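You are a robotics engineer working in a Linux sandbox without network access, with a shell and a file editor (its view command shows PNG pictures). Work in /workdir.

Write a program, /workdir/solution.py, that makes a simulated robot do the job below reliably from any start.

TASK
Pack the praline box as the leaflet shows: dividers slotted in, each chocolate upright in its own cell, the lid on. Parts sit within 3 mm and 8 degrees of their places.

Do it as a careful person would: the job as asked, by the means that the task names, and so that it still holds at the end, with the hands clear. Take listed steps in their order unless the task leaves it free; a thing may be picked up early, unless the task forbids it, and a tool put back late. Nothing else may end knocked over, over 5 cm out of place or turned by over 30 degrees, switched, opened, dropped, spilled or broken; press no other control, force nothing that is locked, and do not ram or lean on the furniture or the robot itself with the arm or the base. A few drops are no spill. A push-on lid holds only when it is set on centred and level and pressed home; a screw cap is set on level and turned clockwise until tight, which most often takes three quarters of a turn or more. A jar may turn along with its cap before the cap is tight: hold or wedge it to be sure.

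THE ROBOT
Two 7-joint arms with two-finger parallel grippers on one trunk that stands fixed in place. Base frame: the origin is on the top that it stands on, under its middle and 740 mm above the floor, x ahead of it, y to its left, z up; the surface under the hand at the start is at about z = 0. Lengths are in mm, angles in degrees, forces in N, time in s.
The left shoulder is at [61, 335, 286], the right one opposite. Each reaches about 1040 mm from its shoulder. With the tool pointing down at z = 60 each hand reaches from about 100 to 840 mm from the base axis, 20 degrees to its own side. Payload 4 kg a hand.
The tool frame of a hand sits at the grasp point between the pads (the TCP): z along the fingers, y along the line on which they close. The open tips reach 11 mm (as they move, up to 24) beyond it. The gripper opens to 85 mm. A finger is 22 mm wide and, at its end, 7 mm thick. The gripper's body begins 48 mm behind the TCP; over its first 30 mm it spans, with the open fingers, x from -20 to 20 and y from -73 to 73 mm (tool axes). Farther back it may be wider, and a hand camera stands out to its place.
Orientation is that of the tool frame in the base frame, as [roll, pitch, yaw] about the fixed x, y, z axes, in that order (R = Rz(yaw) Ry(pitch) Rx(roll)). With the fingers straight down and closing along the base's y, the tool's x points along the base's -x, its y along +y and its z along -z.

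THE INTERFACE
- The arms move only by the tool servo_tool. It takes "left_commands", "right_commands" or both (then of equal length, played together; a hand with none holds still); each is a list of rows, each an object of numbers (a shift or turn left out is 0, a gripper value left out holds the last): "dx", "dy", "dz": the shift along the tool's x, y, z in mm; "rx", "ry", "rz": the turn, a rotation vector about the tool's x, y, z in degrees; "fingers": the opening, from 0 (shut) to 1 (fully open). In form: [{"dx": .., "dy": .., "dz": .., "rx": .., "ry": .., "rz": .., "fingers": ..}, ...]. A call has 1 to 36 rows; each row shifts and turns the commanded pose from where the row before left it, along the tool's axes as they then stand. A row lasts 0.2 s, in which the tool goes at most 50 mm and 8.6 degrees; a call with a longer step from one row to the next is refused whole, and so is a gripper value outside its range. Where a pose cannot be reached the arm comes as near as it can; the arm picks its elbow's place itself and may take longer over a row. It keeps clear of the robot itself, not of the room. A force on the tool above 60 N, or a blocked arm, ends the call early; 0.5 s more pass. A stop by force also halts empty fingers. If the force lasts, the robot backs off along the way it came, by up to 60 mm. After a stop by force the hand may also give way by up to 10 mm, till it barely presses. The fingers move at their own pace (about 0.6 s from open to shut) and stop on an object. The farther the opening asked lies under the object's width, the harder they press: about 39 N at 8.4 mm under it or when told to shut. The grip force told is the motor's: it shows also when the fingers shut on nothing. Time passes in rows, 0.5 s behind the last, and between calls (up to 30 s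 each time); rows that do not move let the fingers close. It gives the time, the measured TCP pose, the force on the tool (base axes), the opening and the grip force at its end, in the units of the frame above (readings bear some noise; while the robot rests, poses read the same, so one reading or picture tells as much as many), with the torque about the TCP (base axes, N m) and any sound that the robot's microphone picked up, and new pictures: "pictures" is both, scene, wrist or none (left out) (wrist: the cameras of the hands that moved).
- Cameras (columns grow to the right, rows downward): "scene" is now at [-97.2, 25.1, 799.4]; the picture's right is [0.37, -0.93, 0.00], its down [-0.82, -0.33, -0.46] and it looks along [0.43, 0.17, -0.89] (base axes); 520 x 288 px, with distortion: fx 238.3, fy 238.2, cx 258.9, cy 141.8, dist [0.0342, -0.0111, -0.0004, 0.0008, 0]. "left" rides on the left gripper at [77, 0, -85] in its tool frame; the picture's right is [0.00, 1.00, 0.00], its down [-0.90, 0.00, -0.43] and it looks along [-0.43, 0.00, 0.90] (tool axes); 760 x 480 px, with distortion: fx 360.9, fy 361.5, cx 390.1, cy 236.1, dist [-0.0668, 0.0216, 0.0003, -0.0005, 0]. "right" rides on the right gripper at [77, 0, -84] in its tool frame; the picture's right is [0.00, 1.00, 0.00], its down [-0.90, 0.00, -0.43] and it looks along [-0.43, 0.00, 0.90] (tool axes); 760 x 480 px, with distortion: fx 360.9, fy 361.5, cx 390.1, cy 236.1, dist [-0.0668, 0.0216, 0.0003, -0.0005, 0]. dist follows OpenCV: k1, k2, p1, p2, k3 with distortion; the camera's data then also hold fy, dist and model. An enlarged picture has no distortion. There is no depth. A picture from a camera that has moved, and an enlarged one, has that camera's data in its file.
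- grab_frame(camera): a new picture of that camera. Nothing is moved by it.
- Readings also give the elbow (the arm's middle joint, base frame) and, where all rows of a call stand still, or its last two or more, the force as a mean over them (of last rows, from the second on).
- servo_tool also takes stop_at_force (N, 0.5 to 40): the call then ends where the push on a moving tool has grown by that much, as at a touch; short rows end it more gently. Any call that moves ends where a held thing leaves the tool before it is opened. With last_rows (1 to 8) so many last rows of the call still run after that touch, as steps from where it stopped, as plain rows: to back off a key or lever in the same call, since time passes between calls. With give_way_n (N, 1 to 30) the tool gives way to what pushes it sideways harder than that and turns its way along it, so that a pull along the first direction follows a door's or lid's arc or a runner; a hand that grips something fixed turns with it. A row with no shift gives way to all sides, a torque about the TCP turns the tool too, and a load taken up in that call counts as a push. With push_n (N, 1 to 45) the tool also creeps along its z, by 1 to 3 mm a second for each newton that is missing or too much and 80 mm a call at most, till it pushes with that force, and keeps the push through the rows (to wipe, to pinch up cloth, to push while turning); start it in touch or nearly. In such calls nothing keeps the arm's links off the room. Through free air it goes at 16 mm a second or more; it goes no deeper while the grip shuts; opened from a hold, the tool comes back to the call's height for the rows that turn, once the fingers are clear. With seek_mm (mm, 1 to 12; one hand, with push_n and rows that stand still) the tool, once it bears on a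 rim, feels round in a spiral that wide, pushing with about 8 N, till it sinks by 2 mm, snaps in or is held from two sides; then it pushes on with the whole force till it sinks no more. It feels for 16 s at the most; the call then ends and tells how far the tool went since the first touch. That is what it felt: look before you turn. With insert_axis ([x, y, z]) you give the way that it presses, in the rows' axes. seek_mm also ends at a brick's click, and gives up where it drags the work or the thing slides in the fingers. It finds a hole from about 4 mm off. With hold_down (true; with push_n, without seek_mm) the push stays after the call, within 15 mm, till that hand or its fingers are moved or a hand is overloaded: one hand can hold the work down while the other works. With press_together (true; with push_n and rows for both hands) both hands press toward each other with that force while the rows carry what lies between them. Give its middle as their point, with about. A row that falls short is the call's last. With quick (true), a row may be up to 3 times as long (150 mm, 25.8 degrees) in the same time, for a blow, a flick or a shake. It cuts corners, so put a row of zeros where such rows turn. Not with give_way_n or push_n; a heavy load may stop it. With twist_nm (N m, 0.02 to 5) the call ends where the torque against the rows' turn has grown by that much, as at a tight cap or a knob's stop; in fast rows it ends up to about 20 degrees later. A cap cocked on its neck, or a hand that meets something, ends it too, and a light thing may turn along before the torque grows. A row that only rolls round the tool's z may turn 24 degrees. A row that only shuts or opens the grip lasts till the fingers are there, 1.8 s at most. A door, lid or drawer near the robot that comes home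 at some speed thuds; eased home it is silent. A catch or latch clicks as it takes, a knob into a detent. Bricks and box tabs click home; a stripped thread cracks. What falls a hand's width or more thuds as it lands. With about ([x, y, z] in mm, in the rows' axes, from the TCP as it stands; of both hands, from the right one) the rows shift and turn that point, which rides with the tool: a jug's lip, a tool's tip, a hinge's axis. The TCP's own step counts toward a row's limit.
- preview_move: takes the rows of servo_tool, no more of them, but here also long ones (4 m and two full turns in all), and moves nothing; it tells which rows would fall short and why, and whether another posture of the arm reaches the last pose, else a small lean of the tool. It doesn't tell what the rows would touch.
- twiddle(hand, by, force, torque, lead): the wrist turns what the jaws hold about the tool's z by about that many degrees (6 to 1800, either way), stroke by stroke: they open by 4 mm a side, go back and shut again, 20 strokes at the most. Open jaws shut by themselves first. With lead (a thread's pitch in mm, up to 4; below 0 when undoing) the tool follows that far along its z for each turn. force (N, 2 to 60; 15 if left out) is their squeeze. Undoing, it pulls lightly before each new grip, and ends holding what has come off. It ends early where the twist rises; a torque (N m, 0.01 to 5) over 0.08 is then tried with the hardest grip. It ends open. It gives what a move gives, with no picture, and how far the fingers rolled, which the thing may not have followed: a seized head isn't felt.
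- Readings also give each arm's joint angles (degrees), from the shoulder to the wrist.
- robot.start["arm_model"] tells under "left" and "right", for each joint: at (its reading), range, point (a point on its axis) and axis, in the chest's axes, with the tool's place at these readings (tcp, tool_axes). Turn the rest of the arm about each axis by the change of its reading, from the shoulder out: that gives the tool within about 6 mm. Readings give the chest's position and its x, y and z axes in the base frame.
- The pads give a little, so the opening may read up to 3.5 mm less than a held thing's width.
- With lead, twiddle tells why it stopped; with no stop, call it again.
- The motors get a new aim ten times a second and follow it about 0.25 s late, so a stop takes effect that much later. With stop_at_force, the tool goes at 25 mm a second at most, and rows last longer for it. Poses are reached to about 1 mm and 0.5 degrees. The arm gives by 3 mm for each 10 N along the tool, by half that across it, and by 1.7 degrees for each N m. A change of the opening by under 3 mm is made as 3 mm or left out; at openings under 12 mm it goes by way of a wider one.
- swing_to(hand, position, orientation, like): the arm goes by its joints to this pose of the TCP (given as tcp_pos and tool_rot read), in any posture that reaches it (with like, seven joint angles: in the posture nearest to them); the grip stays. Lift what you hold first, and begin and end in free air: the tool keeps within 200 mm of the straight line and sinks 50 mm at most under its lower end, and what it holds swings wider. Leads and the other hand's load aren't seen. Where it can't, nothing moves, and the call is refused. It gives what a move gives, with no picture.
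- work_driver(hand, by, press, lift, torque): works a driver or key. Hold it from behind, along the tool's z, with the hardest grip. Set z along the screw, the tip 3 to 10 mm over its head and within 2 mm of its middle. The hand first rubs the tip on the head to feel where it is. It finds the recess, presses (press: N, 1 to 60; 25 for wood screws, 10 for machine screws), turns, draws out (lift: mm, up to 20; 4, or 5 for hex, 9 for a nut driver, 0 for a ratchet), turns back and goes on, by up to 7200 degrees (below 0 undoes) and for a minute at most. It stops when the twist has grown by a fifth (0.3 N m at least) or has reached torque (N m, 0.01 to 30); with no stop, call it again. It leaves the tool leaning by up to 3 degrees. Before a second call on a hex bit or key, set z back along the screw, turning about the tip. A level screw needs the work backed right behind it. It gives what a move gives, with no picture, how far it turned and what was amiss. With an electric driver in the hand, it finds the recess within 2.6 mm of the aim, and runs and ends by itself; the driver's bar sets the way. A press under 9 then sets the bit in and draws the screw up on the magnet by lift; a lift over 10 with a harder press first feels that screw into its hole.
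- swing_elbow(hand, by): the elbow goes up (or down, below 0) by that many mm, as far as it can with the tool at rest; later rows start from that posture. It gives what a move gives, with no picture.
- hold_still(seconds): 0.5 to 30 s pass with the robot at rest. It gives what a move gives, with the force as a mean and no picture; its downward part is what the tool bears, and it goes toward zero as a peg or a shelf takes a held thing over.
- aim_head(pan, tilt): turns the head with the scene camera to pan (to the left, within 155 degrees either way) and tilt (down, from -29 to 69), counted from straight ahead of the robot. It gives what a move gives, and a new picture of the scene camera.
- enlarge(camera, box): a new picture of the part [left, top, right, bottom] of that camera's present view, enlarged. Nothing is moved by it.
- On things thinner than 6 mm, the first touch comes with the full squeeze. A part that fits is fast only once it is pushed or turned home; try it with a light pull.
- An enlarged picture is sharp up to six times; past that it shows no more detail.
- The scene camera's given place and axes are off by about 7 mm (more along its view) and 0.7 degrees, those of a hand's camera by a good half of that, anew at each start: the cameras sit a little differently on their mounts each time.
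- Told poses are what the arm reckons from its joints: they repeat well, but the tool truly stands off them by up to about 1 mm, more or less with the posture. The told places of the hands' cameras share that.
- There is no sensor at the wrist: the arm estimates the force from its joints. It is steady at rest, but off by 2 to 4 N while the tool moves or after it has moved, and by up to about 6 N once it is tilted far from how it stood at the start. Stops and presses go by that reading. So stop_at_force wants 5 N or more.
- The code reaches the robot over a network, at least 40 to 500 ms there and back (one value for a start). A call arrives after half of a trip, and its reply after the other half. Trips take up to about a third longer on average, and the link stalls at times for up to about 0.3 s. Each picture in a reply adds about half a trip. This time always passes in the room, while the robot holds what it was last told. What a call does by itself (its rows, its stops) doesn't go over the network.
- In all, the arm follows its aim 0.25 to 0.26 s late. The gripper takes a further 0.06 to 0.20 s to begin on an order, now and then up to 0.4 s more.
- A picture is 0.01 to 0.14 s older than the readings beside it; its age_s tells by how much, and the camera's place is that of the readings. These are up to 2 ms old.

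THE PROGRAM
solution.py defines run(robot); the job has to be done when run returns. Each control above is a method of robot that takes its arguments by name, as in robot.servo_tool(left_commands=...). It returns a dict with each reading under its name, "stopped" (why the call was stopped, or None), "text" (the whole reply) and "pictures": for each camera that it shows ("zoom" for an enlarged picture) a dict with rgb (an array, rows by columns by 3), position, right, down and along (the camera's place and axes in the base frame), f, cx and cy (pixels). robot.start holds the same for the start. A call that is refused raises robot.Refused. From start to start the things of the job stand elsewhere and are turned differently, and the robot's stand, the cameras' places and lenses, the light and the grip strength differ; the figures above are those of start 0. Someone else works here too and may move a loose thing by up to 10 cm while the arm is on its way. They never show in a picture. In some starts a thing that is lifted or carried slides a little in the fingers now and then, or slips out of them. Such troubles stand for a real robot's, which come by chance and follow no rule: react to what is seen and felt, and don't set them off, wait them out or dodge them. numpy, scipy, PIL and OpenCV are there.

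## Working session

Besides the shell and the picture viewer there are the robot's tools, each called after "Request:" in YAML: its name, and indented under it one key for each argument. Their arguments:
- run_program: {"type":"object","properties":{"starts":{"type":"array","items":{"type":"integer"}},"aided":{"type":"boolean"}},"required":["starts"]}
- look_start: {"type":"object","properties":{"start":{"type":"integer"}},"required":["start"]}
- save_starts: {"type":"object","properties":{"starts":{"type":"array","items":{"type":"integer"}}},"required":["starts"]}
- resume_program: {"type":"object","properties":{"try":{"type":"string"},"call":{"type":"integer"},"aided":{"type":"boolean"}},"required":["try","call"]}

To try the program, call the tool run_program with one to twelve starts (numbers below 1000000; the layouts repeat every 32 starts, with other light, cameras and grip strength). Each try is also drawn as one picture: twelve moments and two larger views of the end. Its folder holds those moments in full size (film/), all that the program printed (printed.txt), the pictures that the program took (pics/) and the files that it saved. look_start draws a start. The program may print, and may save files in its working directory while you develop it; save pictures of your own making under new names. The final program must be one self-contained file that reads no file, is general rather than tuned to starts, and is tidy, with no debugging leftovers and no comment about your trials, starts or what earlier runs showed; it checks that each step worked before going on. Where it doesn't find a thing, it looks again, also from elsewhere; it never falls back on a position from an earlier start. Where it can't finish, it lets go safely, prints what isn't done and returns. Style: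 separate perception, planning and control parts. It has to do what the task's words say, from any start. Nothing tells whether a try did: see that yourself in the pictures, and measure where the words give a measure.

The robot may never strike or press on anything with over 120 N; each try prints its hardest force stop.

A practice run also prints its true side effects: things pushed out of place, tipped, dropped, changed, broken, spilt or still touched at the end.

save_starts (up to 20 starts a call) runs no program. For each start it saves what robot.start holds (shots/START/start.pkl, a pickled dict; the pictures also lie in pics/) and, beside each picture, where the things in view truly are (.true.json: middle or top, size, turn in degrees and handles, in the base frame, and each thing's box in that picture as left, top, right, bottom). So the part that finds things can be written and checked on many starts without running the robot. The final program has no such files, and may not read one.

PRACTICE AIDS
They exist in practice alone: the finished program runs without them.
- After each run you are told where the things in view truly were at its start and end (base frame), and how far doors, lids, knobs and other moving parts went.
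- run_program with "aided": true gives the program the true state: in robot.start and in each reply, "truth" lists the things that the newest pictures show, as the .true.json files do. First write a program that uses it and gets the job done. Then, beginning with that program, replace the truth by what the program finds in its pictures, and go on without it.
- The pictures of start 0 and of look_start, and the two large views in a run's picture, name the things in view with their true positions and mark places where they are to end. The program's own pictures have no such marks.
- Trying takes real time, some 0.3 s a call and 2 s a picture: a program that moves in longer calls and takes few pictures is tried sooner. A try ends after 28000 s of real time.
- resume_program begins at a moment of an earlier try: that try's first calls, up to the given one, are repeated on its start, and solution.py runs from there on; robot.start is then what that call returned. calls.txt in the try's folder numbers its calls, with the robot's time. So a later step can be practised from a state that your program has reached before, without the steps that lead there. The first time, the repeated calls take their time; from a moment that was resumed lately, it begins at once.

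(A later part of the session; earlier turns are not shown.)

```bash
cd /workdir; cat src/b2_box.py src/b3_parts.py
```

```text
def leaves_teal(before, after):
    return colour_classes(before)["teal"] & (after[..., 0] * before[..., 1] > 1.25 * before[..., 0] * after[..., 1])


def wall_lines(view, box, axis, sign):
    """The edges of a wall's top that stand free against their background from this camera."""
    normal, span = sign * np.eye(3)[axis], np.eye(3)[1 - axis] * (BOX_HALF[1 - axis] - 7)
    camera = box.into(view.camera.origin) @ normal
    return [(normal * place + RIM_Z * UP - span, normal * place + RIM_Z * UP + span, way * normal)
            for place, way in ((BOX_HALF[axis], 1), (BOX_HALF[axis] - WALL, -1)) if (place - camera) * way > 0]


def match_walls(view, box, reach, walls):
    edges = Edges.along([line for wall in walls for line in wall_lines(view, box, *wall)], 4.0)
    return EdgeMatch(view, box, edges, reach, REDDER, leaves_teal, bias=0.2)


def match_rim(view, box, reach):
    return [match_walls(view, box, reach, [(axis, 1), (axis, -1)]) for axis in (0, 1)]


def fit_box(view, guess, reaches=(14, 6, 2.5), freedoms=LEVEL, stiffness=0.3):
    """The box near a guess, and the support for the better and for the worse of its two pairs of walls."""
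    box, _ = fit_frame(guess, lambda frame, reach: match_rim(view, frame, reach), reaches, freedoms, stiffness)
    return (box, *sorted((match.support(box) for match in match_rim(view, box, 2.5)), reverse=True))


def calibrate_mount(views, box):
    """How the camera sits off its told place, from several views of the box; also the box and the least support."""
    state = np.zeros(9)
    prior = np.array([1 / 6, 1 / 6, 1 / 10, 1, 1, 1, 0.01, 0.01, 0.01])

    def apply(values):
        for view in views:
            view.camera = view.told.nudged(values[:6])
        return box.nudged(np.eye(6)[list(LEVEL)].T @ values[6:])

    for reach in (28, 14, 6, 2.5):
        matches = [match for view in views for match in match_rim(view, apply(state), reach)]

        def misfit(values):
            frame = apply(values)
            return np.concatenate([match.misfit(frame) for match in matches] + [prior * values])

        state = least_squares(misfit, state, loss="soft_l1", f_scale=0.4, max_nfev=40).x
    fitted = apply(state)
    return state[:6], fitted, np.mean([match.support(fitted, 1.6) for match in matches])
def disc(diameter):
    size = 2 * int(diameter / 2) + 1
    return cv2.getStructuringElement(cv2.MORPH_ELLIPSE, (size, size))


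def patches(mask, points):
    """For each connected patch of a chart's mask: its pixels, its least rectangle as a frame, and its sides."""
    count, labels, stats, _ = cv2.connectedComponentsWithStats(mask.astype(np.uint8))
    for label in range(1, count):
        if stats[label, cv2.CC_STAT_AREA] < 40:
            continue
        inside = labels == label
        (x, y), (length, width), yaw = cv2.minAreaRect(points[inside][:, :2].astype(np.float32))
        if width > length:
            length, width, yaw = width, length, yaw + 90
        yield inside, Frame.flat(x, y, 0.0, wrap(yaw, 180)), length, width


def standing_out(colours, step):
    """Where a chart differs from its wider surroundings."""
    background = cv2.medianBlur(np.clip(colours, 0, 255).astype(np.uint8), 2 * int(30 / step) + 1)
    ratio = np.log((colours + 8) / (background + 8.0))
    return (np.ptp(ratio, axis=2) > 0.3) | (ratio.mean(axis=2) < -0.36)


def dark_lines(colours, step):
    """Where a chart has thin lines darker than both their sides."""
    grey = cv2.GaussianBlur(colours.mean(axis=2), (0, 0), 0.4 / step)
    return grey < 0.87 * cv2.morphologyEx(grey, cv2.MORPH_CLOSE, disc(4.5 / step))


def teal_squares(view, height):
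    """Rough frames of teal things as large as the box, each with the teal share of its middle."""
    points, colours, seen = view.table_chart(height, 1.5)
    teal = colour_classes(colours)["teal"] & seen
    for _, frame, length, width in patches(cv2.morphologyEx(teal.astype(np.uint8), cv2.MORPH_CLOSE, disc(15)), points):
        if 125 < width and length < 205:
            middle = np.abs(frame.into(points)[..., :2]).max(axis=2) < 55
            yield frame, teal[middle].mean()


def find_box(view, walls=4):
    """The open box, if the picture shows so many of its walls."""
    def support(box):
        return sorted(match_walls(view, box, 2.5, [(axis, sign)]).support(box)
                      for axis in (0, 1) for sign in (1, -1))[4 - walls]

    fits = [fit_box(view, frame.nudged([0, 0, 0, 0, 0, quarter]), (20, 8, 4, 2.5), LEVEL_AT_ANY_HEIGHT, 0.02)[0]
            for frame, teal in teal_squares(view, RIM_Z - 8) if teal < 0.25 for quarter in (0, 90)]
    box = max(fits, key=support, default=None)
    if box is not None and support(box) > 0.5 and abs(box.origin[2]) < 30:
        return Frame.flat(*box.origin[:2], 0.0, wrap(box.yaw, 180))
    return None


def lid_edges(view, lid):
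    """The lid's outline, and the borders of the ribbons where the bow does not hide them."""
    camera, lines = lid.into(view.camera.origin), []
    for axis in (0, 1):
        for sign in (1, -1):
            normal, tangent = sign * np.eye(3)[axis], np.eye(3)[1 - axis]
            height = 0.0 if camera @ normal > LID_HALF[axis] else LID_HEIGHT
            for side in (tangent, -tangent):
                edge = normal * LID_HALF[axis] + height * UP
                lines.append((edge + 14 * side, edge + (LID_HALF[1 - axis] - 5) * side, normal))
                border = normal * RIBBON_WIDTH / 2 + LID_HEIGHT * UP
                lines.append((border + (38, 18)[axis] * side, border + (LID_HALF[1 - axis] - 4) * side, -normal))
    return Edges.along(lines, 4.0)


def match_lid(view, lid, reach):
    return EdgeMatch(view, lid, lid_edges(view, lid), reach, REDDER, leaves_teal, bias=0.2)


def fit_lid(view, guess, reaches=(14, 6, 2.5), freedoms=LEVEL):
    return fit_frame(guess, lambda lid, reach: [match_lid(view, lid, reach)], reaches, freedoms)


def fit_loose_lid(view, guess):
    """The lid at any height, and level unless the picture shows a clear tilt."""
    level, support = fit_lid(view, guess, (24, 10, 4, 2.5), LEVEL_AT_ANY_HEIGHT)
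    tilted, tilted_support = fit_lid(view, level, (10, 4, 2.5), FREE)
    return (tilted, tilted_support) if level.gap(tilted)[1] > 2.5 else (level, support)


def lid_corners(lid):
    return lid.out([[*((LID_HALF + 1) * (x, y)), z] for x in (-1, 1) for y in (-1, 1) for z in (0, LID_HEIGHT)])


def find_lid(view, height=BOARD_Z):
    """The lid with its open side down at about this height."""
    fits = [fit_lid(view, frame.nudged([0, 0, height, 0, 0, quarter]), (20, 8, 4, 2.5))
            for frame, teal in teal_squares(view, height + LID_HEIGHT - 4) if teal > 0.4 for quarter in (0, 90)]
    lid, support = max(fits, key=lambda fit: fit[1], default=(None, 0))
    return lid if support > 0.55 else None


def leaves_warm(before, after):
    return before[..., 0] > 1.25 * before[..., 2] + 6


def strip_edges(view, strip, kind, sunk):
    """A strip's sides and its two ends; its lowest millimetres may be sunk out of sight."""
    camera = strip.into(view.camera.origin)
    half = np.array([STRIP_LENGTH[kind], STRIP_THICKNESS]) / 2
    lines = []
    for axis, span in ((1, half[0] - 3), (0, 0.3)):
        for sign in (1, -1):
            normal, tangent = sign * np.eye(3)[axis], np.eye(3)[1 - axis]
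            middle = normal * half[axis] + (sunk if camera @ normal > half[axis] else STRIP_HEIGHT) * UP
            lines.append((middle - span * tangent, middle + span * tangent, normal))
    return Edges.along(lines[:2], 3.0), Edges.along(lines[2:3], 0.3), Edges.along(lines[3:], 0.3)


def end_shifts(view, strip, ends, reach, mix, plausible):
    """How far along its length each end of a strip lies from the model's, where the picture shows it."""
    shifts = []
    for edges in ends:
        match = EdgeMatch(view, strip, edges, reach, mix, plausible)
        here, ahead = match.misfit(strip), match.misfit(strip.nudged([1, 0, 0, 0, 0, 0]))
        shifts.append(float(np.median(here / (here - ahead))) if match.found.mean() > 0.7 else None)
    return shifts


def fit_standing_strip(view, guess, kind):
    """A strip in its groove, found by its colour; or None."""
    def edges(strip):
        return strip_edges(view, strip, kind, BOARD_Z - GROOVE_Z)

    def sides(strip, reach):
        return [EdgeMatch(view, strip, edges(strip)[0], reach, BLUE_OVER_RED, leaves_warm)]

    strip, _ = fit_frame(guess, sides, (20, 6, 4), (1, 5))
    shifts = [shift for shift in end_shifts(view, strip, edges(strip)[1:], 32, BLUE_OVER_RED, leaves_warm)
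              if shift is not None]
    if not shifts or np.ptp(shifts) > 5:
        return None
    strip = strip.nudged([np.mean(shifts), 0, 0, 0, 0, 0])
    return strip if sides(strip, 4)[0].support(strip, 2.0) > 0.6 else None


def fit_held_strip(view, guess, kind):
    """A strip in the fingers, seen edge on, or None; also how far its far end is off in height, where it shows."""
    def edges(strip):
        return strip_edges(view, strip, kind, 0.0)

    def sides(strip, reach):
        return [EdgeMatch(view, strip, edges(strip)[0], reach, BLUE + BLUE_OVER_RED, leaves_warm)]

    strip, support = fit_frame(guess, sides, (8, 3, 2.5), (1, 5))
    if support < 0.35:
        return None, None
    camera = strip.into(view.camera.origin)
    slopes = (np.array([0.5, -0.5]) * STRIP_LENGTH[kind] - camera[0]) / (camera[2] - STRIP_HEIGHT)
    shifts = end_shifts(view, strip, edges(strip)[1:], 24, BLUE + BLUE_OVER_RED, leaves_warm)
    (near_slope, near), (far_slope, far) = sorted(zip(slopes, shifts), key=lambda end: abs(end[0]))
    DBG.say("   ends", near, far, support)  # DBG
    if near is None:
        return None, None
    return strip.nudged([near, 0, 0, 0, 0, 0]), None if far is None else (far - near) / (far_slope - near_slope)


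def find_strips(view):
    """Kind, rough frame and apparent width of each strip that lies whole in the picture."""
    step = 1.0
    points, colours, seen = view.table_chart(BOARD_Z + 6, step)
    classes = colour_classes(colours)
    marked = (standing_out(colours, step) | classes["gold"]) & seen & ~classes["teal"]
    cut_off = cv2.dilate((~seen).astype(np.uint8), disc(5)) > 0
    found = []
    for inside, frame, length, width in patches(cv2.morphologyEx(marked.astype(np.uint8), cv2.MORPH_CLOSE, disc(9)), points):
        red, green, blue = colours[inside].T
        warm = red - blue > 0.15 * red + 3
        kind = "long" if np.sum((green - blue)[warm]) > 0.5 * np.sum((red - blue)[warm]) else "short"
        vivid = classes["gold" if kind == "long" else "brown"][inside].sum() > 0.25 * warm.sum()
        if (warm.sum() * step ** 2 > 200 and -6 < length - STRIP_LENGTH[kind] < 18 and width < (28 if vivid else 10)
                and not cut_off[inside].any()):
            found.append((kind, frame.raised(GROOVE_Z), width))
    return found


def praline_edges(view, praline, kind):
    sight = np.array([0, 0, 11.0]) - praline.into(view.camera.origin)
    sight /= np.linalg.norm(sight)
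    first = np.cross(sight, np.eye(3)[np.argmin(np.abs(sight))])
    first /= np.linalg.norm(first)
    angles = np.radians(np.arange(0, 360, 7.5))[:, None]
    outward = np.cos(angles) * first + np.sin(angles) * np.cross(sight, first)
    level = np.linalg.norm(outward[:, :2], axis=1, keepdims=True) + 1e-9
    profile = np.array(PROFILES[kind])
    radius, height = profile[np.argmax(level * profile[:, 0] + outward[:, 2:] * profile[:, 1], axis=1)].T
    return Edges(np.c_[outward[:, :2] / level * radius[:, None], height], np.cross(sight, outward), outward)


def snap_praline(view, guess, kind, radius):
    """The place near the guess where the picture darkens most across the whole outline."""
    edges = praline_edges(view, guess, kind)
    pixels = view.project(guess.out(edges.points))
    normals = view.project(guess.out(edges.points + 0.5 * edges.outward)) - pixels
    normals /= np.linalg.norm(normals, axis=1, keepdims=True)
    steps = np.linspace(-radius, radius, 33)
    shifts = np.array([(x, y, 0.0) for x in steps for y in steps])
    middle = guess.out(11 * UP)
    moved = pixels + (view.project(middle + shifts) - view.project(middle))[:, None]
    (inner, seen), (outer, _) = view.sample(moved - 0.8 * normals), view.sample(moved + 1.6 * normals)
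    contrast = np.clip(np.log((outer[..., 2] + 8) / (inner[..., 2] + 8)), 0, 0.3) * seen
    return guess.shifted(shifts[np.argmax(contrast.sum(axis=1))])


def fit_praline(view, guess, kind, radius=8.0):
    def match(praline, reach):
        return [EdgeMatch(view, praline, praline_edges(view, praline, kind), reach, BLUE)]

    return fit_frame(snap_praline(view, guess, kind, radius), match, (2.5, 2.0), (0, 1))


def praline_kind(view, praline):
    """What the colours in the middle of a praline say that it is."""
    points, colours, seen = view.chart(praline.raised(19), 24, 24, 0.5)
    radius = np.linalg.norm(points - praline.raised(19).origin, axis=2)
    inside, around = radius < 11, (radius > 20) & (radius < 24)
    if seen[inside].mean() < 0.9:
        return None
    classes = colour_classes(colours)
    share = {name: mask[inside].mean() for name, mask in classes.items()}
    if classes["teal"][around].mean() > 0.35:
        return None
    for kind, colour in (("cherry", "red"), ("pistachio", "green"), ("foil", "gold")):
        if share[colour] > 0.3:
            return kind
    if 0.04 < share["nut"] < 0.45 and share["cream"] < 0.3:
        return "hazelnut"
    stripes = dark_lines(colours, 0.5)[radius < 7].mean()
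    return "white" if share["cream"] > 0.35 and stripes > 0.08 else None


def find_pralines(view, height=TRAY_Z):
    """Kind, frame and support of each praline in the picture, taken to stand at this height."""
    step = 1.0
    points, colours, seen = view.table_chart(height + 15, step)
    marked = (standing_out(colours, step) | dark_lines(colours, step)) & seen
    marked = cv2.morphologyEx(marked.astype(np.uint8), cv2.MORPH_CLOSE, disc(11))
    ring = disc(57).astype(np.float32) - np.pad(disc(45), 6)
    score = (cv2.filter2D(marked.astype(np.float32), -1, disc(27) / disc(27).sum())
             - cv2.filter2D(marked.astype(np.float32), -1, ring / ring.sum()))
    found = []
    for _ in range(24):
        peak = np.unravel_index(np.argmax(score), score.shape)
        if score[peak] < 0.3:
            break
        cv2.circle(score, (int(peak[1]), int(peak[0])), int(26 / step), 0, -1)
        praline = snap_praline(view, Frame([*points[peak][:2], height]), "cherry", 5.0)
        kind = praline_kind(view, praline)
        if kind:
            praline, support = fit_praline(view, praline, kind, 3.0)
            if support > 0.45:
                found.append((kind, praline, support))
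    return found
```

```bash
cd /workdir; cat src/b4_sight.py src/c_arm.py src/d_plan.py
```

```text
def refit(view, guess, kind):
    """A part that stands about where it is guessed, measured from close by; or None."""
    if kind in STRIP_LENGTH:
        return fit_standing_strip(view, guess, kind)
    if kind == "lid":
        lid, support = fit_lid(view, guess, (24, 10, 4, 2.5))
        return lid if support > 0.6 else None
    praline, support = fit_praline(view, guess, kind, 12.0)
    return praline if support > 0.5 and praline_kind(view, praline) == kind else None


class Sightings:
    """The loose parts as last seen: kind, frame and how steeply the camera looked at them."""

    def __init__(self):
        self.parts = []

    def of(self, kind):
        return [frame for name, frame, _ in self.parts if name == kind]

    def forget(self, frame, within=14):
        self.parts = [part for part in self.parts if np.linalg.norm(part[1].origin - frame.origin) > within]

    def update(self, view, box):
        def steepness(frame):
            sight = view.camera.origin - frame.origin
            return sight[2] / np.linalg.norm(sight)

        def in_plain_view(kind, frame):
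            reach = 20 if kind in PROFILES else 85
            points = frame.out([[reach * x, (reach if kind == "lid" else 20) * y, 18] for x in (-1, 0, 1) for y in (-1, 1)])
            return steepness(frame) > 0.85 and view.sample(view.project(points)[None])[1].all()

        lid = find_lid(view)
        seen = [(kind, frame) for kind, frame, _ in find_strips(view) + find_pralines(view)]
        seen = [(kind, frame) for kind, frame in seen if steepness(frame) > 0.7 and on_table(frame)
                and not any(covers(square, frame) for square in (box, lid) if square is not None)]
        seen += [("lid", lid)] if lid is not None else []
        kept = [part for part in self.parts if not in_plain_view(*part[:2])]
        for kind, frame in seen:
            same = [part for part in kept if part[0] == kind and np.linalg.norm(part[1].origin - frame.origin) < 18]
            if all(steepness(frame) > steep - 0.05 for _, _, steep in same):
                kept = [part for part in kept if part not in same] + [(kind, frame, steepness(frame))]
        self.parts = kept


def on_table(frame):
    return -20 < frame.origin[0] < 580 and abs(frame.origin[1]) < 830


def covers(square, frame):
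    """Whether a frame lies within the box or the lid."""
    return bool(np.all(np.abs(square.into(frame.origin)[:2]) < LID_HALF + 3))


UPPER_ARM, FOREARM, WRIST_TO_TCP = 420.8, 314.3, 309.5
COLUMN_RADIUS = 52.0
HAND_SPHERES = np.array([
    [0, 45, -62, 28], [0, -45, -62, 28], [0, 0, -100, 48], [-35, 0, -95, 28],
    [72, 20, -100, 26], [72, -20, -100, 26], [0, 0, -165, 48], [0, 0, -235, 48], [0, 0, -310, 50]], float)


def distance_to_segment(points, start, end):
    along = end - start
    share = np.clip((points - start) @ along / (along @ along), 0, 1)
    return np.linalg.norm(points - start - share[:, None] * along, axis=1)


class ArmModel:
    """One arm with its elbow straight up: joint angles, reach and clearance for a tool pose."""

    def __init__(self, start, side):
        chest = Frame(start["chest position"], np.array(start["chest axes"]).T)
        feet = {name: chest.out(arm["point"][0]) * [1, 1, 0] for name, arm in start["arm_model"].items()}
        self.sign = 1.0 if side == "left" else -1.0
        self.shoulder = feet[side] + chest.origin[2] * UP
        self.columns = [(foot, foot + 330 * UP, COLUMN_RADIUS) for foot in feet.values()]
        self.columns.append((np.array([-35.0, 0, 0]), np.array([-35.0, 0, 800]), 35.0))
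        self.keep_out = None
        self.load = np.zeros((0, 4))

    def wrist(self, pose):
        """Azimuth and radius of the wrist about the shoulder, and its height over it."""
        offset = pose.out([0, 0, -WRIST_TO_TCP]) - self.shoulder
        return bearing(offset), np.hypot(offset[0], offset[1]), offset[2]

    def joints(self, pose):
        azimuth, radius, height = self.wrist(pose)
        cosine = (radius ** 2 + height ** 2 - UPPER_ARM ** 2 - FOREARM ** 2) / (2 * UPPER_ARM * FOREARM)
        bend = np.arccos(np.clip(cosine, -1, 1))
        lift = np.arctan2(radius, height) - np.arctan2(FOREARM * np.sin(bend), UPPER_ARM + FOREARM * np.cos(bend))
        bend, lift = np.degrees([bend, lift])
        hand = (about_z(azimuth) @ about_y(lift + bend)).T @ pose.axes @ about_z(180)
        return np.array([-self.sign * azimuth, lift, 0.0, bend, self.sign * bearing(hand[:, 2]),
                         np.degrees(np.arccos(np.clip(hand[2, 2], -1, 1))),
                         self.sign * bearing([-hand[2, 0], hand[2, 1]])])

    def clearance(self, pose, joints):
        """Least gap from the hand and its load to the robot's columns, its own upper arm and the keep-out."""
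        spheres = np.vstack([HAND_SPHERES, self.load])
        centres, radii = pose.out(spheres[:, :3]), spheres[:, 3]
        elbow = self.shoulder + about_z(-self.sign * joints[0]) @ about_y(joints[1]) @ (UPPER_ARM * UP)
        gaps = [distance_to_segment(centres, start, end) - radii - radius
                for start, end, radius in self.columns + [(self.shoulder, elbow, COLUMN_RADIUS)]]
        if self.keep_out is not None:
            gaps.append(self.keep_out(centres) - radii)
        return min(np.min(gap) for gap in gaps)

    def strain(self, pose):
        """0 for an easy pose, growing toward the limits; 1 or more counts as out of reach."""
        joints = self.joints(pose)
        nearness = [(abs(joints[0]) - 120) / 40, (joints[3] - 132) / 11.5, (42 - joints[3]) / 24,
                    (abs(joints[4]) - 60) / 50, (24 - joints[5]) / 19, (joints[5] - 100) / 13,
                    (abs(joints[6]) - 148) / 20, (20 - self.clearance(pose, joints)) / 20]
        return max(0.0, *nearness) ** 2

    def arc(self, start, goal, bulge):
        """Poses round the shoulder from start to goal that keep the last joint off its stop."""
        def polar(pose):
            azimuth, radius, _ = self.wrist(pose)
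            joints = self.joints(pose)
            roll = -self.sign * (joints[6] + joints[4] * np.cos(np.radians(joints[5])))
            return np.array([azimuth, radius, pose.tips[2], roll + wrap(pose.yaw - azimuth - roll), pose.lean])

        first, last = polar(start), polar(goal)
        change = last - first
        length = np.linalg.norm([np.radians(change[0]) * (max(first[1], last[1]) + abs(bulge)),
                                 abs(change[1]) + np.pi * abs(bulge), change[2]])
        count = int(max(length / 42, np.hypot(change[0] + change[3], change[4]) / 7.5, abs(change[3]) / 9)) + 1
        poses = []
        for share in np.arange(1, count) / count:
            azimuth, radius, height, yaw, lean = first + share * change
            radius += bulge * np.sin(np.pi * share)
            pose = tool_pose([0, 0, height], azimuth + yaw, lean)
            shift = self.shoulder + about_z(azimuth)[:, 0] * radius - pose.out([0, 0, -WRIST_TO_TCP])
            poses.append(pose.shifted(shift * [1, 1, 0]))
        return poses + [goal]

    def route(self, start, goal, cruise):
        """Up to the cruising height of the fingertips, across on the easiest arc, and down to the goal."""
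        best = None
        for extra in (0, 120, 260):
            ends = [pose.raised(max(0.0, cruise + extra - pose.tips[2])) for pose in (start, goal)]
            allowed = max(0.7, *(self.strain(pose) + 0.02 for pose in ends))
            for bulge in (0, 50, -50, 110, -110):
                poses = self.arc(*ends, bulge)
                worst = max(self.strain(pose) for pose in poses)
                if best is None or worst < best[0]:
                    best = (worst, [ends[0]] + poses + [goal])
                if worst <= min(allowed, 1.0):
                    return best[1]
        return best[1]


CAMERA_IN_TOOL = np.array([77.0, 0.0, -85.0])
CLEAR_SIGHT = np.array([-0.276, 0.0, 0.961])   # from the camera, just past the fingertips
PRALINE_GRIP = 13.0                            # fingertips over a praline's foot
LEANS = (0, 5, -5, 10, -10, 15, -15, 20, -20, 25, 30, 35, 40)


def leaflet_keep_out(box):
    """Distance to the space behind the box in which the leaflet leans back."""
    foot = box.origin[0] + 125
    normal = np.array([-np.cos(np.radians(18)), 0.0, np.sin(np.radians(18))])
    return lambda points: np.maximum.reduce([(points - [foot, 0, 0]) @ normal, points[:, 2] - 275,
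                                             np.abs(points[:, 1] - box.origin[1]) - 345])


def viewing_pose(point, distance, yaw, lean):
    pose = tool_pose([0, 0, 0], yaw, lean)
    return pose.shifted(point - pose.out(CAMERA_IN_TOOL + distance * CLEAR_SIGHT))


def easiest_view(model, point, distance, yaws):
    poses = [viewing_pose(point, distance, yaw, lean) for yaw in yaws for lean in (14, 7, 0, -8, -16, 22)]
    return min(poses, key=lambda pose: model.strain(pose) + 0.004 * abs(pose.lean - 14))


def calibration_poses(model, box):
    """Views of the box from all round, near and far, in the middle and at the sides of the picture."""
    middle = box.out(RIM_Z * UP)
    azimuth = bearing(middle - model.shoulder)
    return [easiest_view(model, middle + about_z(azimuth + yaw)[:, 1] * aside, distance, [azimuth + yaw])
            for yaw, distance, aside in ((-95, 175, 0), (-40, 260, 90), (-10, 260, -110), (10, 175, 0),
                                         (40, 260, 110), (95, 175, 0))]


def lookouts(model, low):
    """Poses from which this arm's half of the table is searched."""
    if low:
        spots = [(x, y, 180) for y in (90, 290, 490, 690) for x in (120, 250, 380)]
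    else:
        spots = [(340, 190, 310), (170, 190, 310), (170, 550, 310), (340, 550, 310)]
    poses = [min((tool_pose([x, model.sign * y, z], yaw, lean) for yaw in (0, 45, -45, 90, -90) for lean in (13, 0)),
                 key=lambda pose: model.strain(pose) + 0.002 * abs(pose.yaw) + 0.01 * (13 - pose.lean))
             for x, y, z in spots]
    return [pose for pose in poses if model.strain(pose) < 0.9]


def parking_pose(model):
    return tool_pose([200, model.sign * 660, 320], model.sign * 60)


def corner_drop(lean):
    """How far a leaning pad's corner lies under the middle of its tip."""
    return 11 * abs(np.sin(np.radians(lean)))


def strip_grips():
    """Tool poses in a standing strip's frame, each with a cost."""
    depth = BOARD_Z + 2.3 - GROOVE_Z
    return [(tool_pose([offset, 0, depth + corner_drop(lean)], 0, lean),
             0.012 * abs(lean - 4) + 0.012 * abs(offset) + 0.3 * (offset < 0))
            for lean in LEANS for offset in (0, 15, -15, 30, 42)]


def praline_grips():
    return [(tool_pose([0, 0, PRALINE_GRIP], 0, lean), 0.02 * abs(lean)) for lean in LEANS]


def lid_grips():
    return [(tool_pose([0, 0, LID_HEIGHT + 2.5 + corner_drop(lean)], 90, lean), 0.02 * abs(lean - 4))
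            for lean in LEANS if abs(lean) <= 20]


def load_spheres(kind):
    """Spheres about the parts of a held thing that stand out from the hand, in its own frame."""
    if kind == "lid":
        return np.array([[x * 55, y * 60, 10, 30] for x in (-1, 1) for y in (-1, 1)], float)
    if kind in STRIP_LENGTH:
        return np.array([[x, 0, 9, 10] for x in (-68, -40, 40, 68)], float)
    return np.zeros((0, 4))


def slot_frame(kind, sign):
    """A seated strip's frame in the box's."""
    if kind == "long":
        return Frame.flat(sign * PITCH[0] / 2, 0, FLOOR_Z, 90)
    return Frame.flat(0, sign * PITCH[1] / 2, FLOOR_Z, 0)


def strip_over(kind, along, aside, height, dip=0.0):
    """A strip's frame in its slot's, given by the lower corner of its end on the camera's side, which may dip."""
    corner = Frame([STRIP_LENGTH[kind] / 2, 0, 0])
    return corner @ Frame([along, aside, height - FLOOR_Z], about_y(dip)) @ corner.inverse()


def cell_frame(cell):
    return Frame([*(PITCH * cell), FLOOR_Z])


def cell_goals(cell):
    """A praline's frames in the box's with which the fingers, once opened, stay inside the walls."""
    outline = np.array([[x * half, y * reach, 0] for half, reach in ((11, 23), (4, 31)) for x in (-1, 1) for y in (-1, 1)])
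    goals = [cell_frame(cell).nudged([0, 0, 0, 0, 0, yaw]) for yaw in (0, 25, 42, 65, 90, 115, 138, 155)]
    goals = [goal for goal in goals if np.all(np.abs(goal.out(outline)[:, :2]) < BOX_HALF - WALL - 1)]
    return turns(goals)


def turns(frames, step=180):
    """The frames, turned by every multiple of the step."""
    return [frame.nudged([0, 0, 0, 0, 0, yaw]) for frame in frames for yaw in range(0, 360, step)]


class Transfer:
    """A way to carry a part: the arm, the tool's pose in the part's frame, and the part's goal in the box's."""

    def __init__(self, side, part, grip, goal, cost):
        self.side, self.part, self.grip, self.goal, self.cost = side, part, grip, goal, cost


def effort(model, pose):
    """The cost of going down to this pose; infinite where the arm cannot."""
    strain = max(model.strain(pose), model.strain(pose.raised(50)))
    return strain if strain < 1 else np.inf


def plan_transfer(models, side_costs, parts, grips, goals, box):
    """The cheapest transfer of one of the parts to one of the goals, or None."""
    options = []
    for side, model in models.items():
        for grip, grip_cost in grips:
            pick, part = min(((effort(model, part @ grip), part) for part in parts), key=lambda pair: pair[0])
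            if np.isfinite(pick):
                options += [Transfer(side, part, grip, goal,
                                     side_costs[side] + grip_cost + pick + effort(model, box @ goal @ grip))
                            for goal in goals]
    return min((option for option in options if np.isfinite(option.cost)), key=lambda option: option.cost, default=None)
```

```bash
cd /workdir; cat src/e_hand.py
```

```text
class Setback(Exception):
    """A step did not work out; it can be tried again."""


class Slipped(Setback):
    """The part has left the fingers."""


class Link:
    """The robot and its latest readings."""

    def __init__(self, robot):
        self.robot = robot
        self.readings = robot.start

    def call(self, name, **arguments):
        reply = getattr(self.robot, name)(**arguments)
        DBG.called(name, reply)  # DBG
        self.readings = {**self.readings, **reply}
        return reply


class Hand:
    """Moves one arm and keeps track of the pose that it was last told."""

    def __init__(self, link, side, start):
        self.link, self.side = link, side
        self.model = ArmModel(start, side)
        self.aim = self.pose
        self.mount = np.zeros(6)
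        self.gains = None
        self.hold = self.source = None
        self.least_width = 0.0

    def read(self, name):
        return np.array(self.link.readings[f"{self.side}_{name}"], float)

    @property
    def pose(self):
        return Frame(self.read("tcp_pos"), Rotation.from_euler("xyz", self.read("tool_rot"), degrees=True).as_matrix())

    @property
    def width(self):
        return float(self.read("grip_width"))

    def rows_through(self, poses, step=48.0, angle=8.3):
        rows, here = [], self.aim
        for goal in poses:
            distance, rotation = here.gap(goal)
            if distance < 0.01 and rotation < 0.01 and len(poses) > 1:
                continue
            start, count = here, int(max(distance / step, rotation / angle) - 1e-6) + 1
            for index in range(count):
                there = start.toward(goal, (index + 1) / count)
                change = [*here.into(there.origin), *turn_vector(here.axes.T @ there.axes)]
                rows.append((dict(zip(("dx", "dy", "dz", "rx", "ry", "rz"), map(float, change))), there))
                here = there
        return rows

    def play(self, commands, **options):
        reply = self.link.call("servo_tool", **{f"{self.side}_commands": commands}, **options)
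        if self.hold is not None and (self.width < self.least_width or "left the tool" in (reply["stopped"] or "")):
            self.aim = self.pose
            self.drop_load()
            DBG.say("SLIP", self.pose.tips, self.width, reply["stopped"], len(commands))  # DBG
            raise Slipped("it slipped out of the fingers")
        return reply

    def is_at(self, goal):
        distance, rotation = goal.gap(self.pose)
        return distance < 1.5 and rotation < 1.0

    def follow(self, poses, step=48.0, opening=None):
        """Go through the poses; false if the hand was stopped or fell short."""
        rows = self.rows_through(poses, step)
        for first in range(0, len(rows), 36):
            batch = rows[first:first + 36]
            commands, goal = [row for row, _ in batch], batch[-1][1]
            if opening is not None:
                commands[0]["fingers"] = opening / FULL_OPENING
            reply = self.play(commands)
            if not reply["stopped"] and not self.is_at(goal):
                DBG.say("lag", self.side, goal.gap(self.pose), [k for k in reply if "reach" in k])  # DBG
                reply = self.play([{"dx": 0.0}] * 3)
            if reply["stopped"] or goal.gap(self.pose)[0] > 3 or goal.gap(self.pose)[1] > 2:
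                DBG.say("SHORT", self.side, goal.gap(self.pose), reply["stopped"], self.read("joint angles"), self.model.joints(goal))  # DBG
                self.aim = self.pose
                return False
            self.aim = goal.toward(self.pose, 0.1)
        return True

    def feel(self, goal, force=6.0, step=2.0):
        """Go straight toward the goal till something resists; true if it did."""
        start = self.aim
        line = goal.origin - start.origin
        step = max(step, np.linalg.norm(line) / 35)
        reply = self.play([row for row, _ in self.rows_through([goal], step)], stop_at_force=force)
        share = (self.pose.origin - start.origin) @ line / (line @ line)
        self.aim = start.toward(goal, share) if reply["stopped"] else goal
        if self.aim.gap(self.pose)[0] > 4:
            self.aim = self.pose
        return bool(reply["stopped"])

    def move(self, goal, **options):
        return self.follow([goal], **options)

    def fingers(self, opening):
        self.play([{"fingers": min(opening / FULL_OPENING, 1.0)}])

    def grip(self, part, opening, least_width, spheres):
        """Close the fingers on a part that has this frame."""
        self.fingers(opening)
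        if self.width < least_width:
            raise Setback("the fingers closed on nothing")
        self.hold, self.least_width, self.source = self.pose.inverse() @ part, least_width, part
        self.model.load = np.c_[self.hold.out(spheres[:, :3]), spheres[:, 3]]

    def drop_load(self):
        self.hold, self.model.load = None, np.zeros((0, 4))

    def release(self, opening):
        self.drop_load()
        self.fingers(opening)

    def carrying(self, part):
        """The tool's pose that puts the held part at this frame."""
        return part @ self.hold.inverse()

    @property
    def part(self):
        return self.pose @ self.hold

    def rise(self, height, **options):
        """Go straight up till the fingertips are at least this high."""
        return self.move(self.aim.raised(max(0.0, height - self.aim.tips[2])), **options)

    def swing(self, goal):
        """Go by the joints into the elbow-up posture at this pose."""
        try:
            self.link.call("swing_to", hand=self.side, position=goal.origin.tolist(),
                           orientation=Rotation.from_matrix(goal.axes).as_euler("xyz", degrees=True).tolist(),
                           like=self.model.joints(goal).tolist())
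        except self.link.robot.Refused:
            return False
        self.aim = self.pose
        return self.aim.gap(goal)[0] < 10

    def raise_elbow(self):
        if abs(self.read("joint angles")[2]) > 35:
            self.link.call("swing_elbow", hand=self.side, by=400)
            self.aim = self.pose

    def travel(self, goal, cruise=80.0, opening=None):
        """Go up, across and down to the goal; false if the hand could not get there."""
        self.raise_elbow()
        if self.follow(self.model.route(self.aim, goal, cruise), opening=opening):
            return True
        if self.aim.gap(goal)[0] < 10 and self.move(goal):
            return True
        self.rise(200)
        return self.swing(goal.raised(max(0.0, 200 - goal.tips[2]))) and self.move(goal, opening=opening)

    def look(self):
        picture = self.link.call("grab_frame", camera=self.side)["pictures"][self.side]
        if self.gains is None:
            self.gains = white_gains(picture["rgb"])
        DBG.looked(self, picture)  # DBG
        return View(picture, self.pose, self.width, self.mount, self.gains)
```

```bash
cd /workdir; cat src/f_pack.py; cat dev/dbg.py; cat build.py
```

```text
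class Packer:
    def __init__(self, robot):
        self.link = Link(robot)
        self.hands = {side: Hand(self.link, side, robot.start) for side in ("right", "left")}
        self.working = None
        self.calibrated = set()
        self.box = None
        self.sightings = Sightings()

    # Getting about

    def park(self, hand):
        hand.travel(parking_pose(hand.model), cruise=150)

    def use(self, side):
        """Give the table to one hand; the other keeps out of its way."""
        if self.working not in (None, side):
            self.park(self.hands[self.working])
        self.working = side
        return self.hands[side]

    def go(self, hand, pose, **options):
        if not hand.travel(pose, **options):
            raise Setback("the hand could not get there")

    def get_ready(self):
        for hand in self.hands.values():
            hand.move(hand.aim.raised(max(0.0, 380 - hand.aim.origin[2])), opening=FULL_OPENING)
        waiting = list(self.hands.values())
        for _ in range(2):
            waiting = [hand for hand in waiting if not hand.swing(parking_pose(hand.model))]
        for hand in waiting:
            self.park(hand)

    # Looking for things

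    def set_box(self, box):
        if self.box is not None:
            box = Frame.flat(*box.origin, self.box.yaw + wrap(box.yaw - self.box.yaw, 180))
        else:
            for hand in self.hands.values():
                hand.model.keep_out = leaflet_keep_out(box)
        self.box = box

    def take_stock(self, view):
        box = find_box(view, 3 if self.box is None else 4)
        if box is not None and (self.box is None or box.gap(self.box)[0] > 8):
            self.set_box(box)
        self.sightings.update(view, self.box)

    def search(self, enough):
        """Look over the table, from high up and then from closer, till enough is known."""
        sides = sorted(self.hands, key=lambda side: side != self.working)
        for low in (False, True):
            for side in sides:
                for pose in lookouts(self.hands[side].model, low):
                    hand = self.use(side)
                    if hand.travel(pose, cruise=150, opening=FULL_OPENING):
                        self.take_stock(hand.look())
                    if enough():
                        return True
            sides.reverse()
        return False

    def calibrate(self, side):
        hand = self.use(side)
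        for _ in range(3):
            views = []
            for pose in calibration_poses(hand.model, self.box):
                if hand.model.strain(pose) < 1 and hand.travel(pose, cruise=100, opening=FULL_OPENING):
                    views.append(hand.look())
            box = next(filter(None, map(find_box, reversed(views))), None)
            if box is None:
                self.find_box_anew()
                continue
            mount, box, support = calibrate_mount(views, box)
            self.set_box(box)
            DBG.say("calib", side, len(views), mount, fr(box), support)  # DBG
            if support > 0.6 and len(views) >= 4:
                hand.mount = mount
                self.calibrated.add(side)
                return
        raise Setback("the camera could not be set by the box")

    def find_box_anew(self):
        old = self.box
        if not self.search(lambda: self.box is not old):
            raise Setback("the box is not to be seen")

    def overview(self, hand, place):
        """Take stock of what lies round a place from high over it."""
        point = place.origin * [1, 1, 0]
        azimuth = bearing(point - hand.model.shoulder)
        pose = easiest_view(hand.model, point, 360, [azimuth + yaw for yaw in (0, 45, -45, 90, -90)])
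        if hand.travel(pose, cruise=150, opening=FULL_OPENING if hand.hold is None else None):
            self.take_stock(hand.look())

    def locate(self, kind):
        if not self.sightings.of(kind) and not self.search(lambda: self.sightings.of(kind)):
            raise Setback("it is not to be seen")
        return self.sightings.of(kind)

    def track_box(self, view, both_ways=True):
        """Take the box's place from this picture; true if it shows the box about where it was."""
        box, better, worse = fit_box(view, self.box)
        DBG.say("  box", fr(self.box.inverse() @ box), better, worse, DBG.true("praline box", box))  # DBG
        if (worse if both_ways else better) < 0.5:
            return False
        self.set_box(box)
        return True

    def over_box(self, hand, place, cruise=80.0, both_ways=True):
        """Go to a tool pose given in the box's frame, following the box if it has moved; gives the view from there."""
        for _ in range(4):
            expected = self.box
            self.go(hand, self.box @ place, cruise=cruise)
            view = hand.look()
            if not self.track_box(view, both_ways):
                self.overview(hand, self.box)
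            elif self.box.gap(expected)[0] < 5:
                return view
        raise Setback("the box is not where it was")

    def face_box(self, hand, pose):
        """Measure the box with the hand turned as in this pose of the box's frame."""
        middle = np.array([0, 0, RIM_Z])
        poses = [viewing_pose(middle, distance, pose.yaw, lean) for distance in (190, 230) for lean in (pose.lean, 0, 12)]
        return self.over_box(hand, min(poses, key=lambda view: max(hand.model.strain(self.box @ view), 0.5)))

    def plan(self, parts, grips, goals):
        models = {side: hand.model for side, hand in self.hands.items()}
        costs = {side: 0.0 if side == self.working else 0.12 for side in models}
        transfer = plan_transfer(models, costs, parts, grips, goals, self.box)
        if transfer is None:
            raise Setback("no arm reaches it")
        return transfer



    def approach(self, kind, grips, goals):
        """Bring a hand over a part of this kind and see it from there; gives the hand and the transfer."""
        for _ in range(6):
            transfer = self.plan(turns(self.locate(kind), 30 if kind in PROFILES else 180), grips, goals)
            if transfer.side not in self.calibrated:
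                self.calibrate(transfer.side)
                continue
            hand = self.use(transfer.side)
            DBG.say("plan", kind, transfer.side, transfer.cost, transfer.grip.tips, transfer.part.yaw, transfer.grip.lean, transfer.goal.yaw)  # DBG
            self.face_box(hand, transfer.goal @ transfer.grip)
            self.go(hand, (transfer.part @ transfer.grip).raised(55), opening=FULL_OPENING)
            part = refit(hand.look(), transfer.part, kind)
            self.sightings.forget(transfer.part)
            if part is not None:
                DBG.say("  part", fr(part), DBG.true(kind, part))  # DBG
                transfer.part = part
                return hand, transfer
            DBG.say("  NOT THERE", fr(transfer.part), DBG.true(kind, transfer.part))  # DBG
            self.overview(hand, transfer.part)
        raise Setback("it is never where it was seen")

    def take(self, kind, grips, goals):
        """Close a hand on a part of this kind, in a way that suits one of the goals."""
        hand, transfer = self.approach(kind, grips, goals)
        wide, tight, least = JAWS[kind]
        pose = transfer.part @ transfer.grip
        hand.follow([pose.raised(45), pose.raised(25)], step=10, opening=wide)
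        if hand.feel(pose, 8.0, step=4.0):
            raise Setback("the fingers met something")
        hand.grip(transfer.part, tight, least, load_spheres(kind))
        DBG.say("  grip", hand.width, hand.read("grasp_force"), fr(transfer.part.inverse() @ hand.pose), hand.read("ft_force"))  # DBG
        return hand, transfer.goal

    def put_back(self, hand):
        pose = hand.carrying(hand.source)
        if hand.travel(pose.raised(20), cruise=100):
            hand.feel(pose)

    # The dividers

    def see_held_strip(self, hand, view, kind):
        strip, lift = fit_held_strip(view, hand.part, kind)
        if strip is None:
            DBG.say("  held: not seen", DBG.true(kind, hand.part))  # DBG
            return None
        DBG.say("  held", fr(hand.part.inverse() @ strip), lift, hand.width, DBG.true(kind, strip))  # DBG
        hand.hold = view.tool.inverse() @ strip.raised(lift if lift is not None and lift < -1.5 else 0)
        return lift

    def insert_strip(self, kind, sign):
        hand, slot = self.take(kind, strip_grips(), turns([slot_frame(kind, sign)]))
        hand.move(hand.aim.raised(14), step=7)
        inward = -np.sign(slot.axes[:, 1] @ slot.origin)

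        def tool(*place):
            return hand.carrying(self.box @ slot @ strip_over(kind, *place))

        def report(tag):  # DBG
            e = (self.box @ slot).inverse() @ hand.part  # DBG
            a = np.radians(e.yaw) * 72  # DBG
            DBG.say(f"  {tag} along {e.origin[0]:.2f} lat {e.origin[1] + a:.2f} {e.origin[1] - a:.2f} z {e.origin[2] + FLOOR_Z:.1f} pitch {e.lean:.2f}", hand.read("ft_force"))  # DBG

        view = self.over_box(hand, hand.carrying(slot @ strip_over(kind, -12, 10 * inward, 64)), 85, False)
        self.see_held_strip(hand, view, kind)
        hand.move(tool(-3, 0, 54, 4), step=8)
        hand.follow([tool(-3, 0, 45, 4), tool(0.9, 0, 45, 4), tool(0.7, 0, 44.8, 2), tool(0.5, 0, 44.5, 0)], step=3)
        view = hand.look()
        self.track_box(view, False)
        self.see_held_strip(hand, view, kind)
        report("in")  # DBG
        for near, far in ((0, 0), (1, 1), (-1, -1), (1, -1), (-1, 1), (2, 2), (-2, -2)):
            def shifted(height):
                change = [0, (near + far) / 2, 0, 0, 0, np.degrees((near - far) / STRIP_LENGTH[kind])]
                return hand.carrying(self.box @ slot.nudged(change).raised(height - FLOOR_Z))

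            hand.move(shifted(min(hand.part.origin[2] + 3, 43)), step=3)
            hand.feel(shifted(FLOOR_Z - 1.5), 6.0)
            report("down")  # DBG
            if hand.part.origin[2] < FLOOR_Z + 2:
                break
        hand.release(14)
        hand.rise(75)
        hand.look()
        DBG.say("END", kind, DBG.true(kind, self.box @ slot), DBG.true("praline box", self.box))  # DBG

    # The pralines

    def place_praline(self, kind, cell):
        hand, goal = self.take(kind, praline_grips(), cell_goals(cell))
        view = hand.look()
        praline, support = fit_praline(view, hand.part, kind, 2.5)
        DBG.say("  held", fr(hand.part.inverse() @ praline), support, hand.width, DBG.true(kind, praline))  # DBG
        if support > 0.5:
            hand.hold = view.tool.inverse() @ praline
        self.over_box(hand, hand.carrying(goal.raised(36)), 70, False)
        DBG.say("  over", hand.width, fr(hand.part), DBG.true(kind, hand.part))  # DBG
        pose = hand.carrying(self.box @ goal)
        hit = hand.feel(pose.raised(LINER_Z + 0.9 + corner_drop(pose.lean) - pose.tips[2]), 6.0, step=3.0)
        DBG.say("  down", hit, fr((self.box @ goal).inverse() @ hand.part), hand.width, hand.read("ft_force"))  # DBG
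        hand.release(hand.width + 4.5)
        hand.rise(62, step=8)
        view = self.over_box(hand, self.box.inverse() @ easiest_view(hand.model, self.box.out(goal.origin), 190, [hand.aim.yaw]))
        praline, support = fit_praline(view, self.box @ goal, kind)
        DBG.say("END", kind, cell, self.box.into(praline.origin) - goal.origin, support, praline_kind(view, praline), DBG.cell(kind, cell))  # DBG

    # The lid

    def see_held_lid(self, hand):
        """Measure the lid in the fingers; gives the view of what lies beside it."""
        view = hand.look()
        lid, support = fit_loose_lid(view, hand.part)
        DBG.say("  held", fr(hand.part.inverse() @ lid), support, fr(lid), DBG.true("lid", lid))  # DBG
        if support < 0.5:
            raise Setback("it is not in the fingers as it was taken")
        hand.hold = view.tool.inverse() @ lid
        view.hide(lid_corners(lid))
        return view

    def put_on_lid(self):
        hand, seat = self.take("lid", lid_grips(), turns([Frame([0, 0, LID_SEAT_Z])]))

        def tool(aside, back, height):
            return hand.carrying(self.box @ seat.nudged([aside, -back, height - LID_SEAT_Z, 0, 0, 0]))

        for aside in (35, -35):
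            self.go(hand, tool(aside, 15, RIM_Z + 16), cruise=100 if aside > 0 else 0)
            if not self.track_box(self.see_held_lid(hand), False):
                raise Setback("the box is not where it was")
        hand.move(tool(0, 0, RIM_Z + 10), step=15)
        self.see_held_lid(hand)
        hit = hand.feel(tool(0, 0, LID_SEAT_Z - 2), 8.0)
        DBG.say("  down", hit, fr(self.box.inverse() @ hand.part), hand.read("ft_force"))  # DBG
        self.see_held_lid(hand)
        if hand.part.origin[2] > RIM_Z - 6:
            raise Setback("it rests on the rim")
        touch = hand.aim
        hand.feel(touch.raised(-12), 18.0, step=1.5)
        DBG.say("  push", fr(self.box.inverse() @ hand.part), hand.read("ft_force"))  # DBG
        hand.move(hand.pose.raised(1))
        hand.release(36)
        hand.rise(120)
        lid, support = fit_loose_lid(hand.look(), self.box @ seat)
        DBG.say("END lid", fr((self.box @ seat).inverse() @ lid), support, DBG.true("lid", self.box), DBG.true("praline box", self.box))  # DBG

    # The job

    def attempt(self, name, step, *arguments):
        for _ in range(3):
            try:
                step(*arguments)
                return True
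            except Setback as setback:
                print(f"{name}: {setback}")
                DBG.say("SETBACK", name, setback)  # DBG
                hand = self.hands[self.working]
                if hand.hold is not None:
                    self.put_back(hand)
                hand.release(max(hand.width + 5, 14))
                hand.rise(100)
                self.overview(hand, hand.aim)
                if isinstance(setback, Slipped) and DBG.dump(): return False  # DBG
        return False

    def pack(self):
        self.get_ready()
        self.search(lambda: self.box is not None)
        for kind in ("long", "short"):
            for sign in (1, -1):
                self.attempt(kind, self.insert_strip, kind, sign)
        for cell, kind in CELLS.items():
            self.attempt(kind, self.place_praline, kind, cell)
        self.attempt("lid", self.put_on_lid)
        self.park(self.hands[self.working])


def run(robot):
    Packer(robot).pack()
import pickle, sys
np.set_printoptions(suppress=True, precision=2, linewidth=220)


class DBG:
    calls = 0
    time = 0
    truth = None
    meta = []
    log = open("log.txt", "w")

    @classmethod
    def called(cls, name, reply):
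        cls.calls += 1
        cls.time = reply.get("time", cls.time)
        if name == "grab_frame":
            cls.truth = reply.get("truth")

    @classmethod
    def say(cls, *what):
        what = [np.round(np.array(w, float), 2) if isinstance(w, (float, tuple)) else w for w in what]
        print(f"[{cls.calls} {cls.time:.0f}]", *what, file=cls.log, flush=True)

    @classmethod
    def looked(cls, hand, picture):
        cls.meta.append(dict(call=cls.calls, side=hand.side, tag=sys._getframe(2).f_code.co_name,
                             pic={k: v for k, v in picture.items() if k != "rgb"}, tool=(hand.pose.origin, hand.pose.axes),
                             width=hand.width, mount=hand.mount.copy(), gains=hand.gains, truth=cls.truth))
        pickle.dump(cls.meta, open("meta.pkl", "wb"))

    @classmethod
    def true(cls, name, near):
        c = [t for t in cls.truth or [] if name in t["name"]]
        if not c:
            return ""
        t = min(c, key=lambda t: np.linalg.norm(t["centre"] - near.origin))
        return "TRUE %d %d %d y%d t%d" % (*t['centre'], t['yaw'], t['tilt'])

    @classmethod
    def cell(cls, kind, cell):
        b = [t for t in cls.truth or [] if t["name"] == "praline box"]
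        c = [t for t in cls.truth or [] if kind in t["name"]]
        if not b or not c: return ""
        box = Frame.flat(*b[0]["centre"], wrap(b[0]["yaw"] + 90, 180))
        e = [(box.into(t["centre"]) - [*(PITCH * cell), 0], t["tilt"]) for t in c]
        return "TRUE %s t%d" % min(e, key=lambda p: np.linalg.norm(p[0]))

    @classmethod
    def dump(cls):
        odd = False
        for t in cls.truth or []:
            if t["tilt"] > 6 and "leaflet" not in t["name"] or t["centre"][2] < 14 and "board" not in t["name"] and "tray" not in t["name"] and "jig" not in t["name"]:
                cls.say("   ODD", t["name"], t["centre"], t["yaw"], t["tilt"]); odd = odd or t["tilt"] > 20
        return odd


def fr(frame):
    return "(%.1f %.1f %.1f | %.1f %.1f %.1f)" % (*frame.origin, *Rotation.from_matrix(frame.axes).as_euler('xyz', degrees=True))


import os,sys
final='final' in sys.argv[1:]
extra=[a for a in sys.argv[1:] if a!='final']
parts=[open('src/'+f).read() for f in sorted(os.listdir('src')) if f.endswith('.py')]
if not final: parts.insert(1,open('dev/dbg.py').read())
s='\n\n\n'.join(p.strip('\n') for p in parts+[open(e).read() for e in extra])+'\n'
if final: s=''.join(l for l in s.splitlines(True) if not l.rstrip().endswith('# DBG'))
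compile(s,'solution.py','exec'); open('solution.py','w').write(s); print(len(s.splitlines()),'lines')
```

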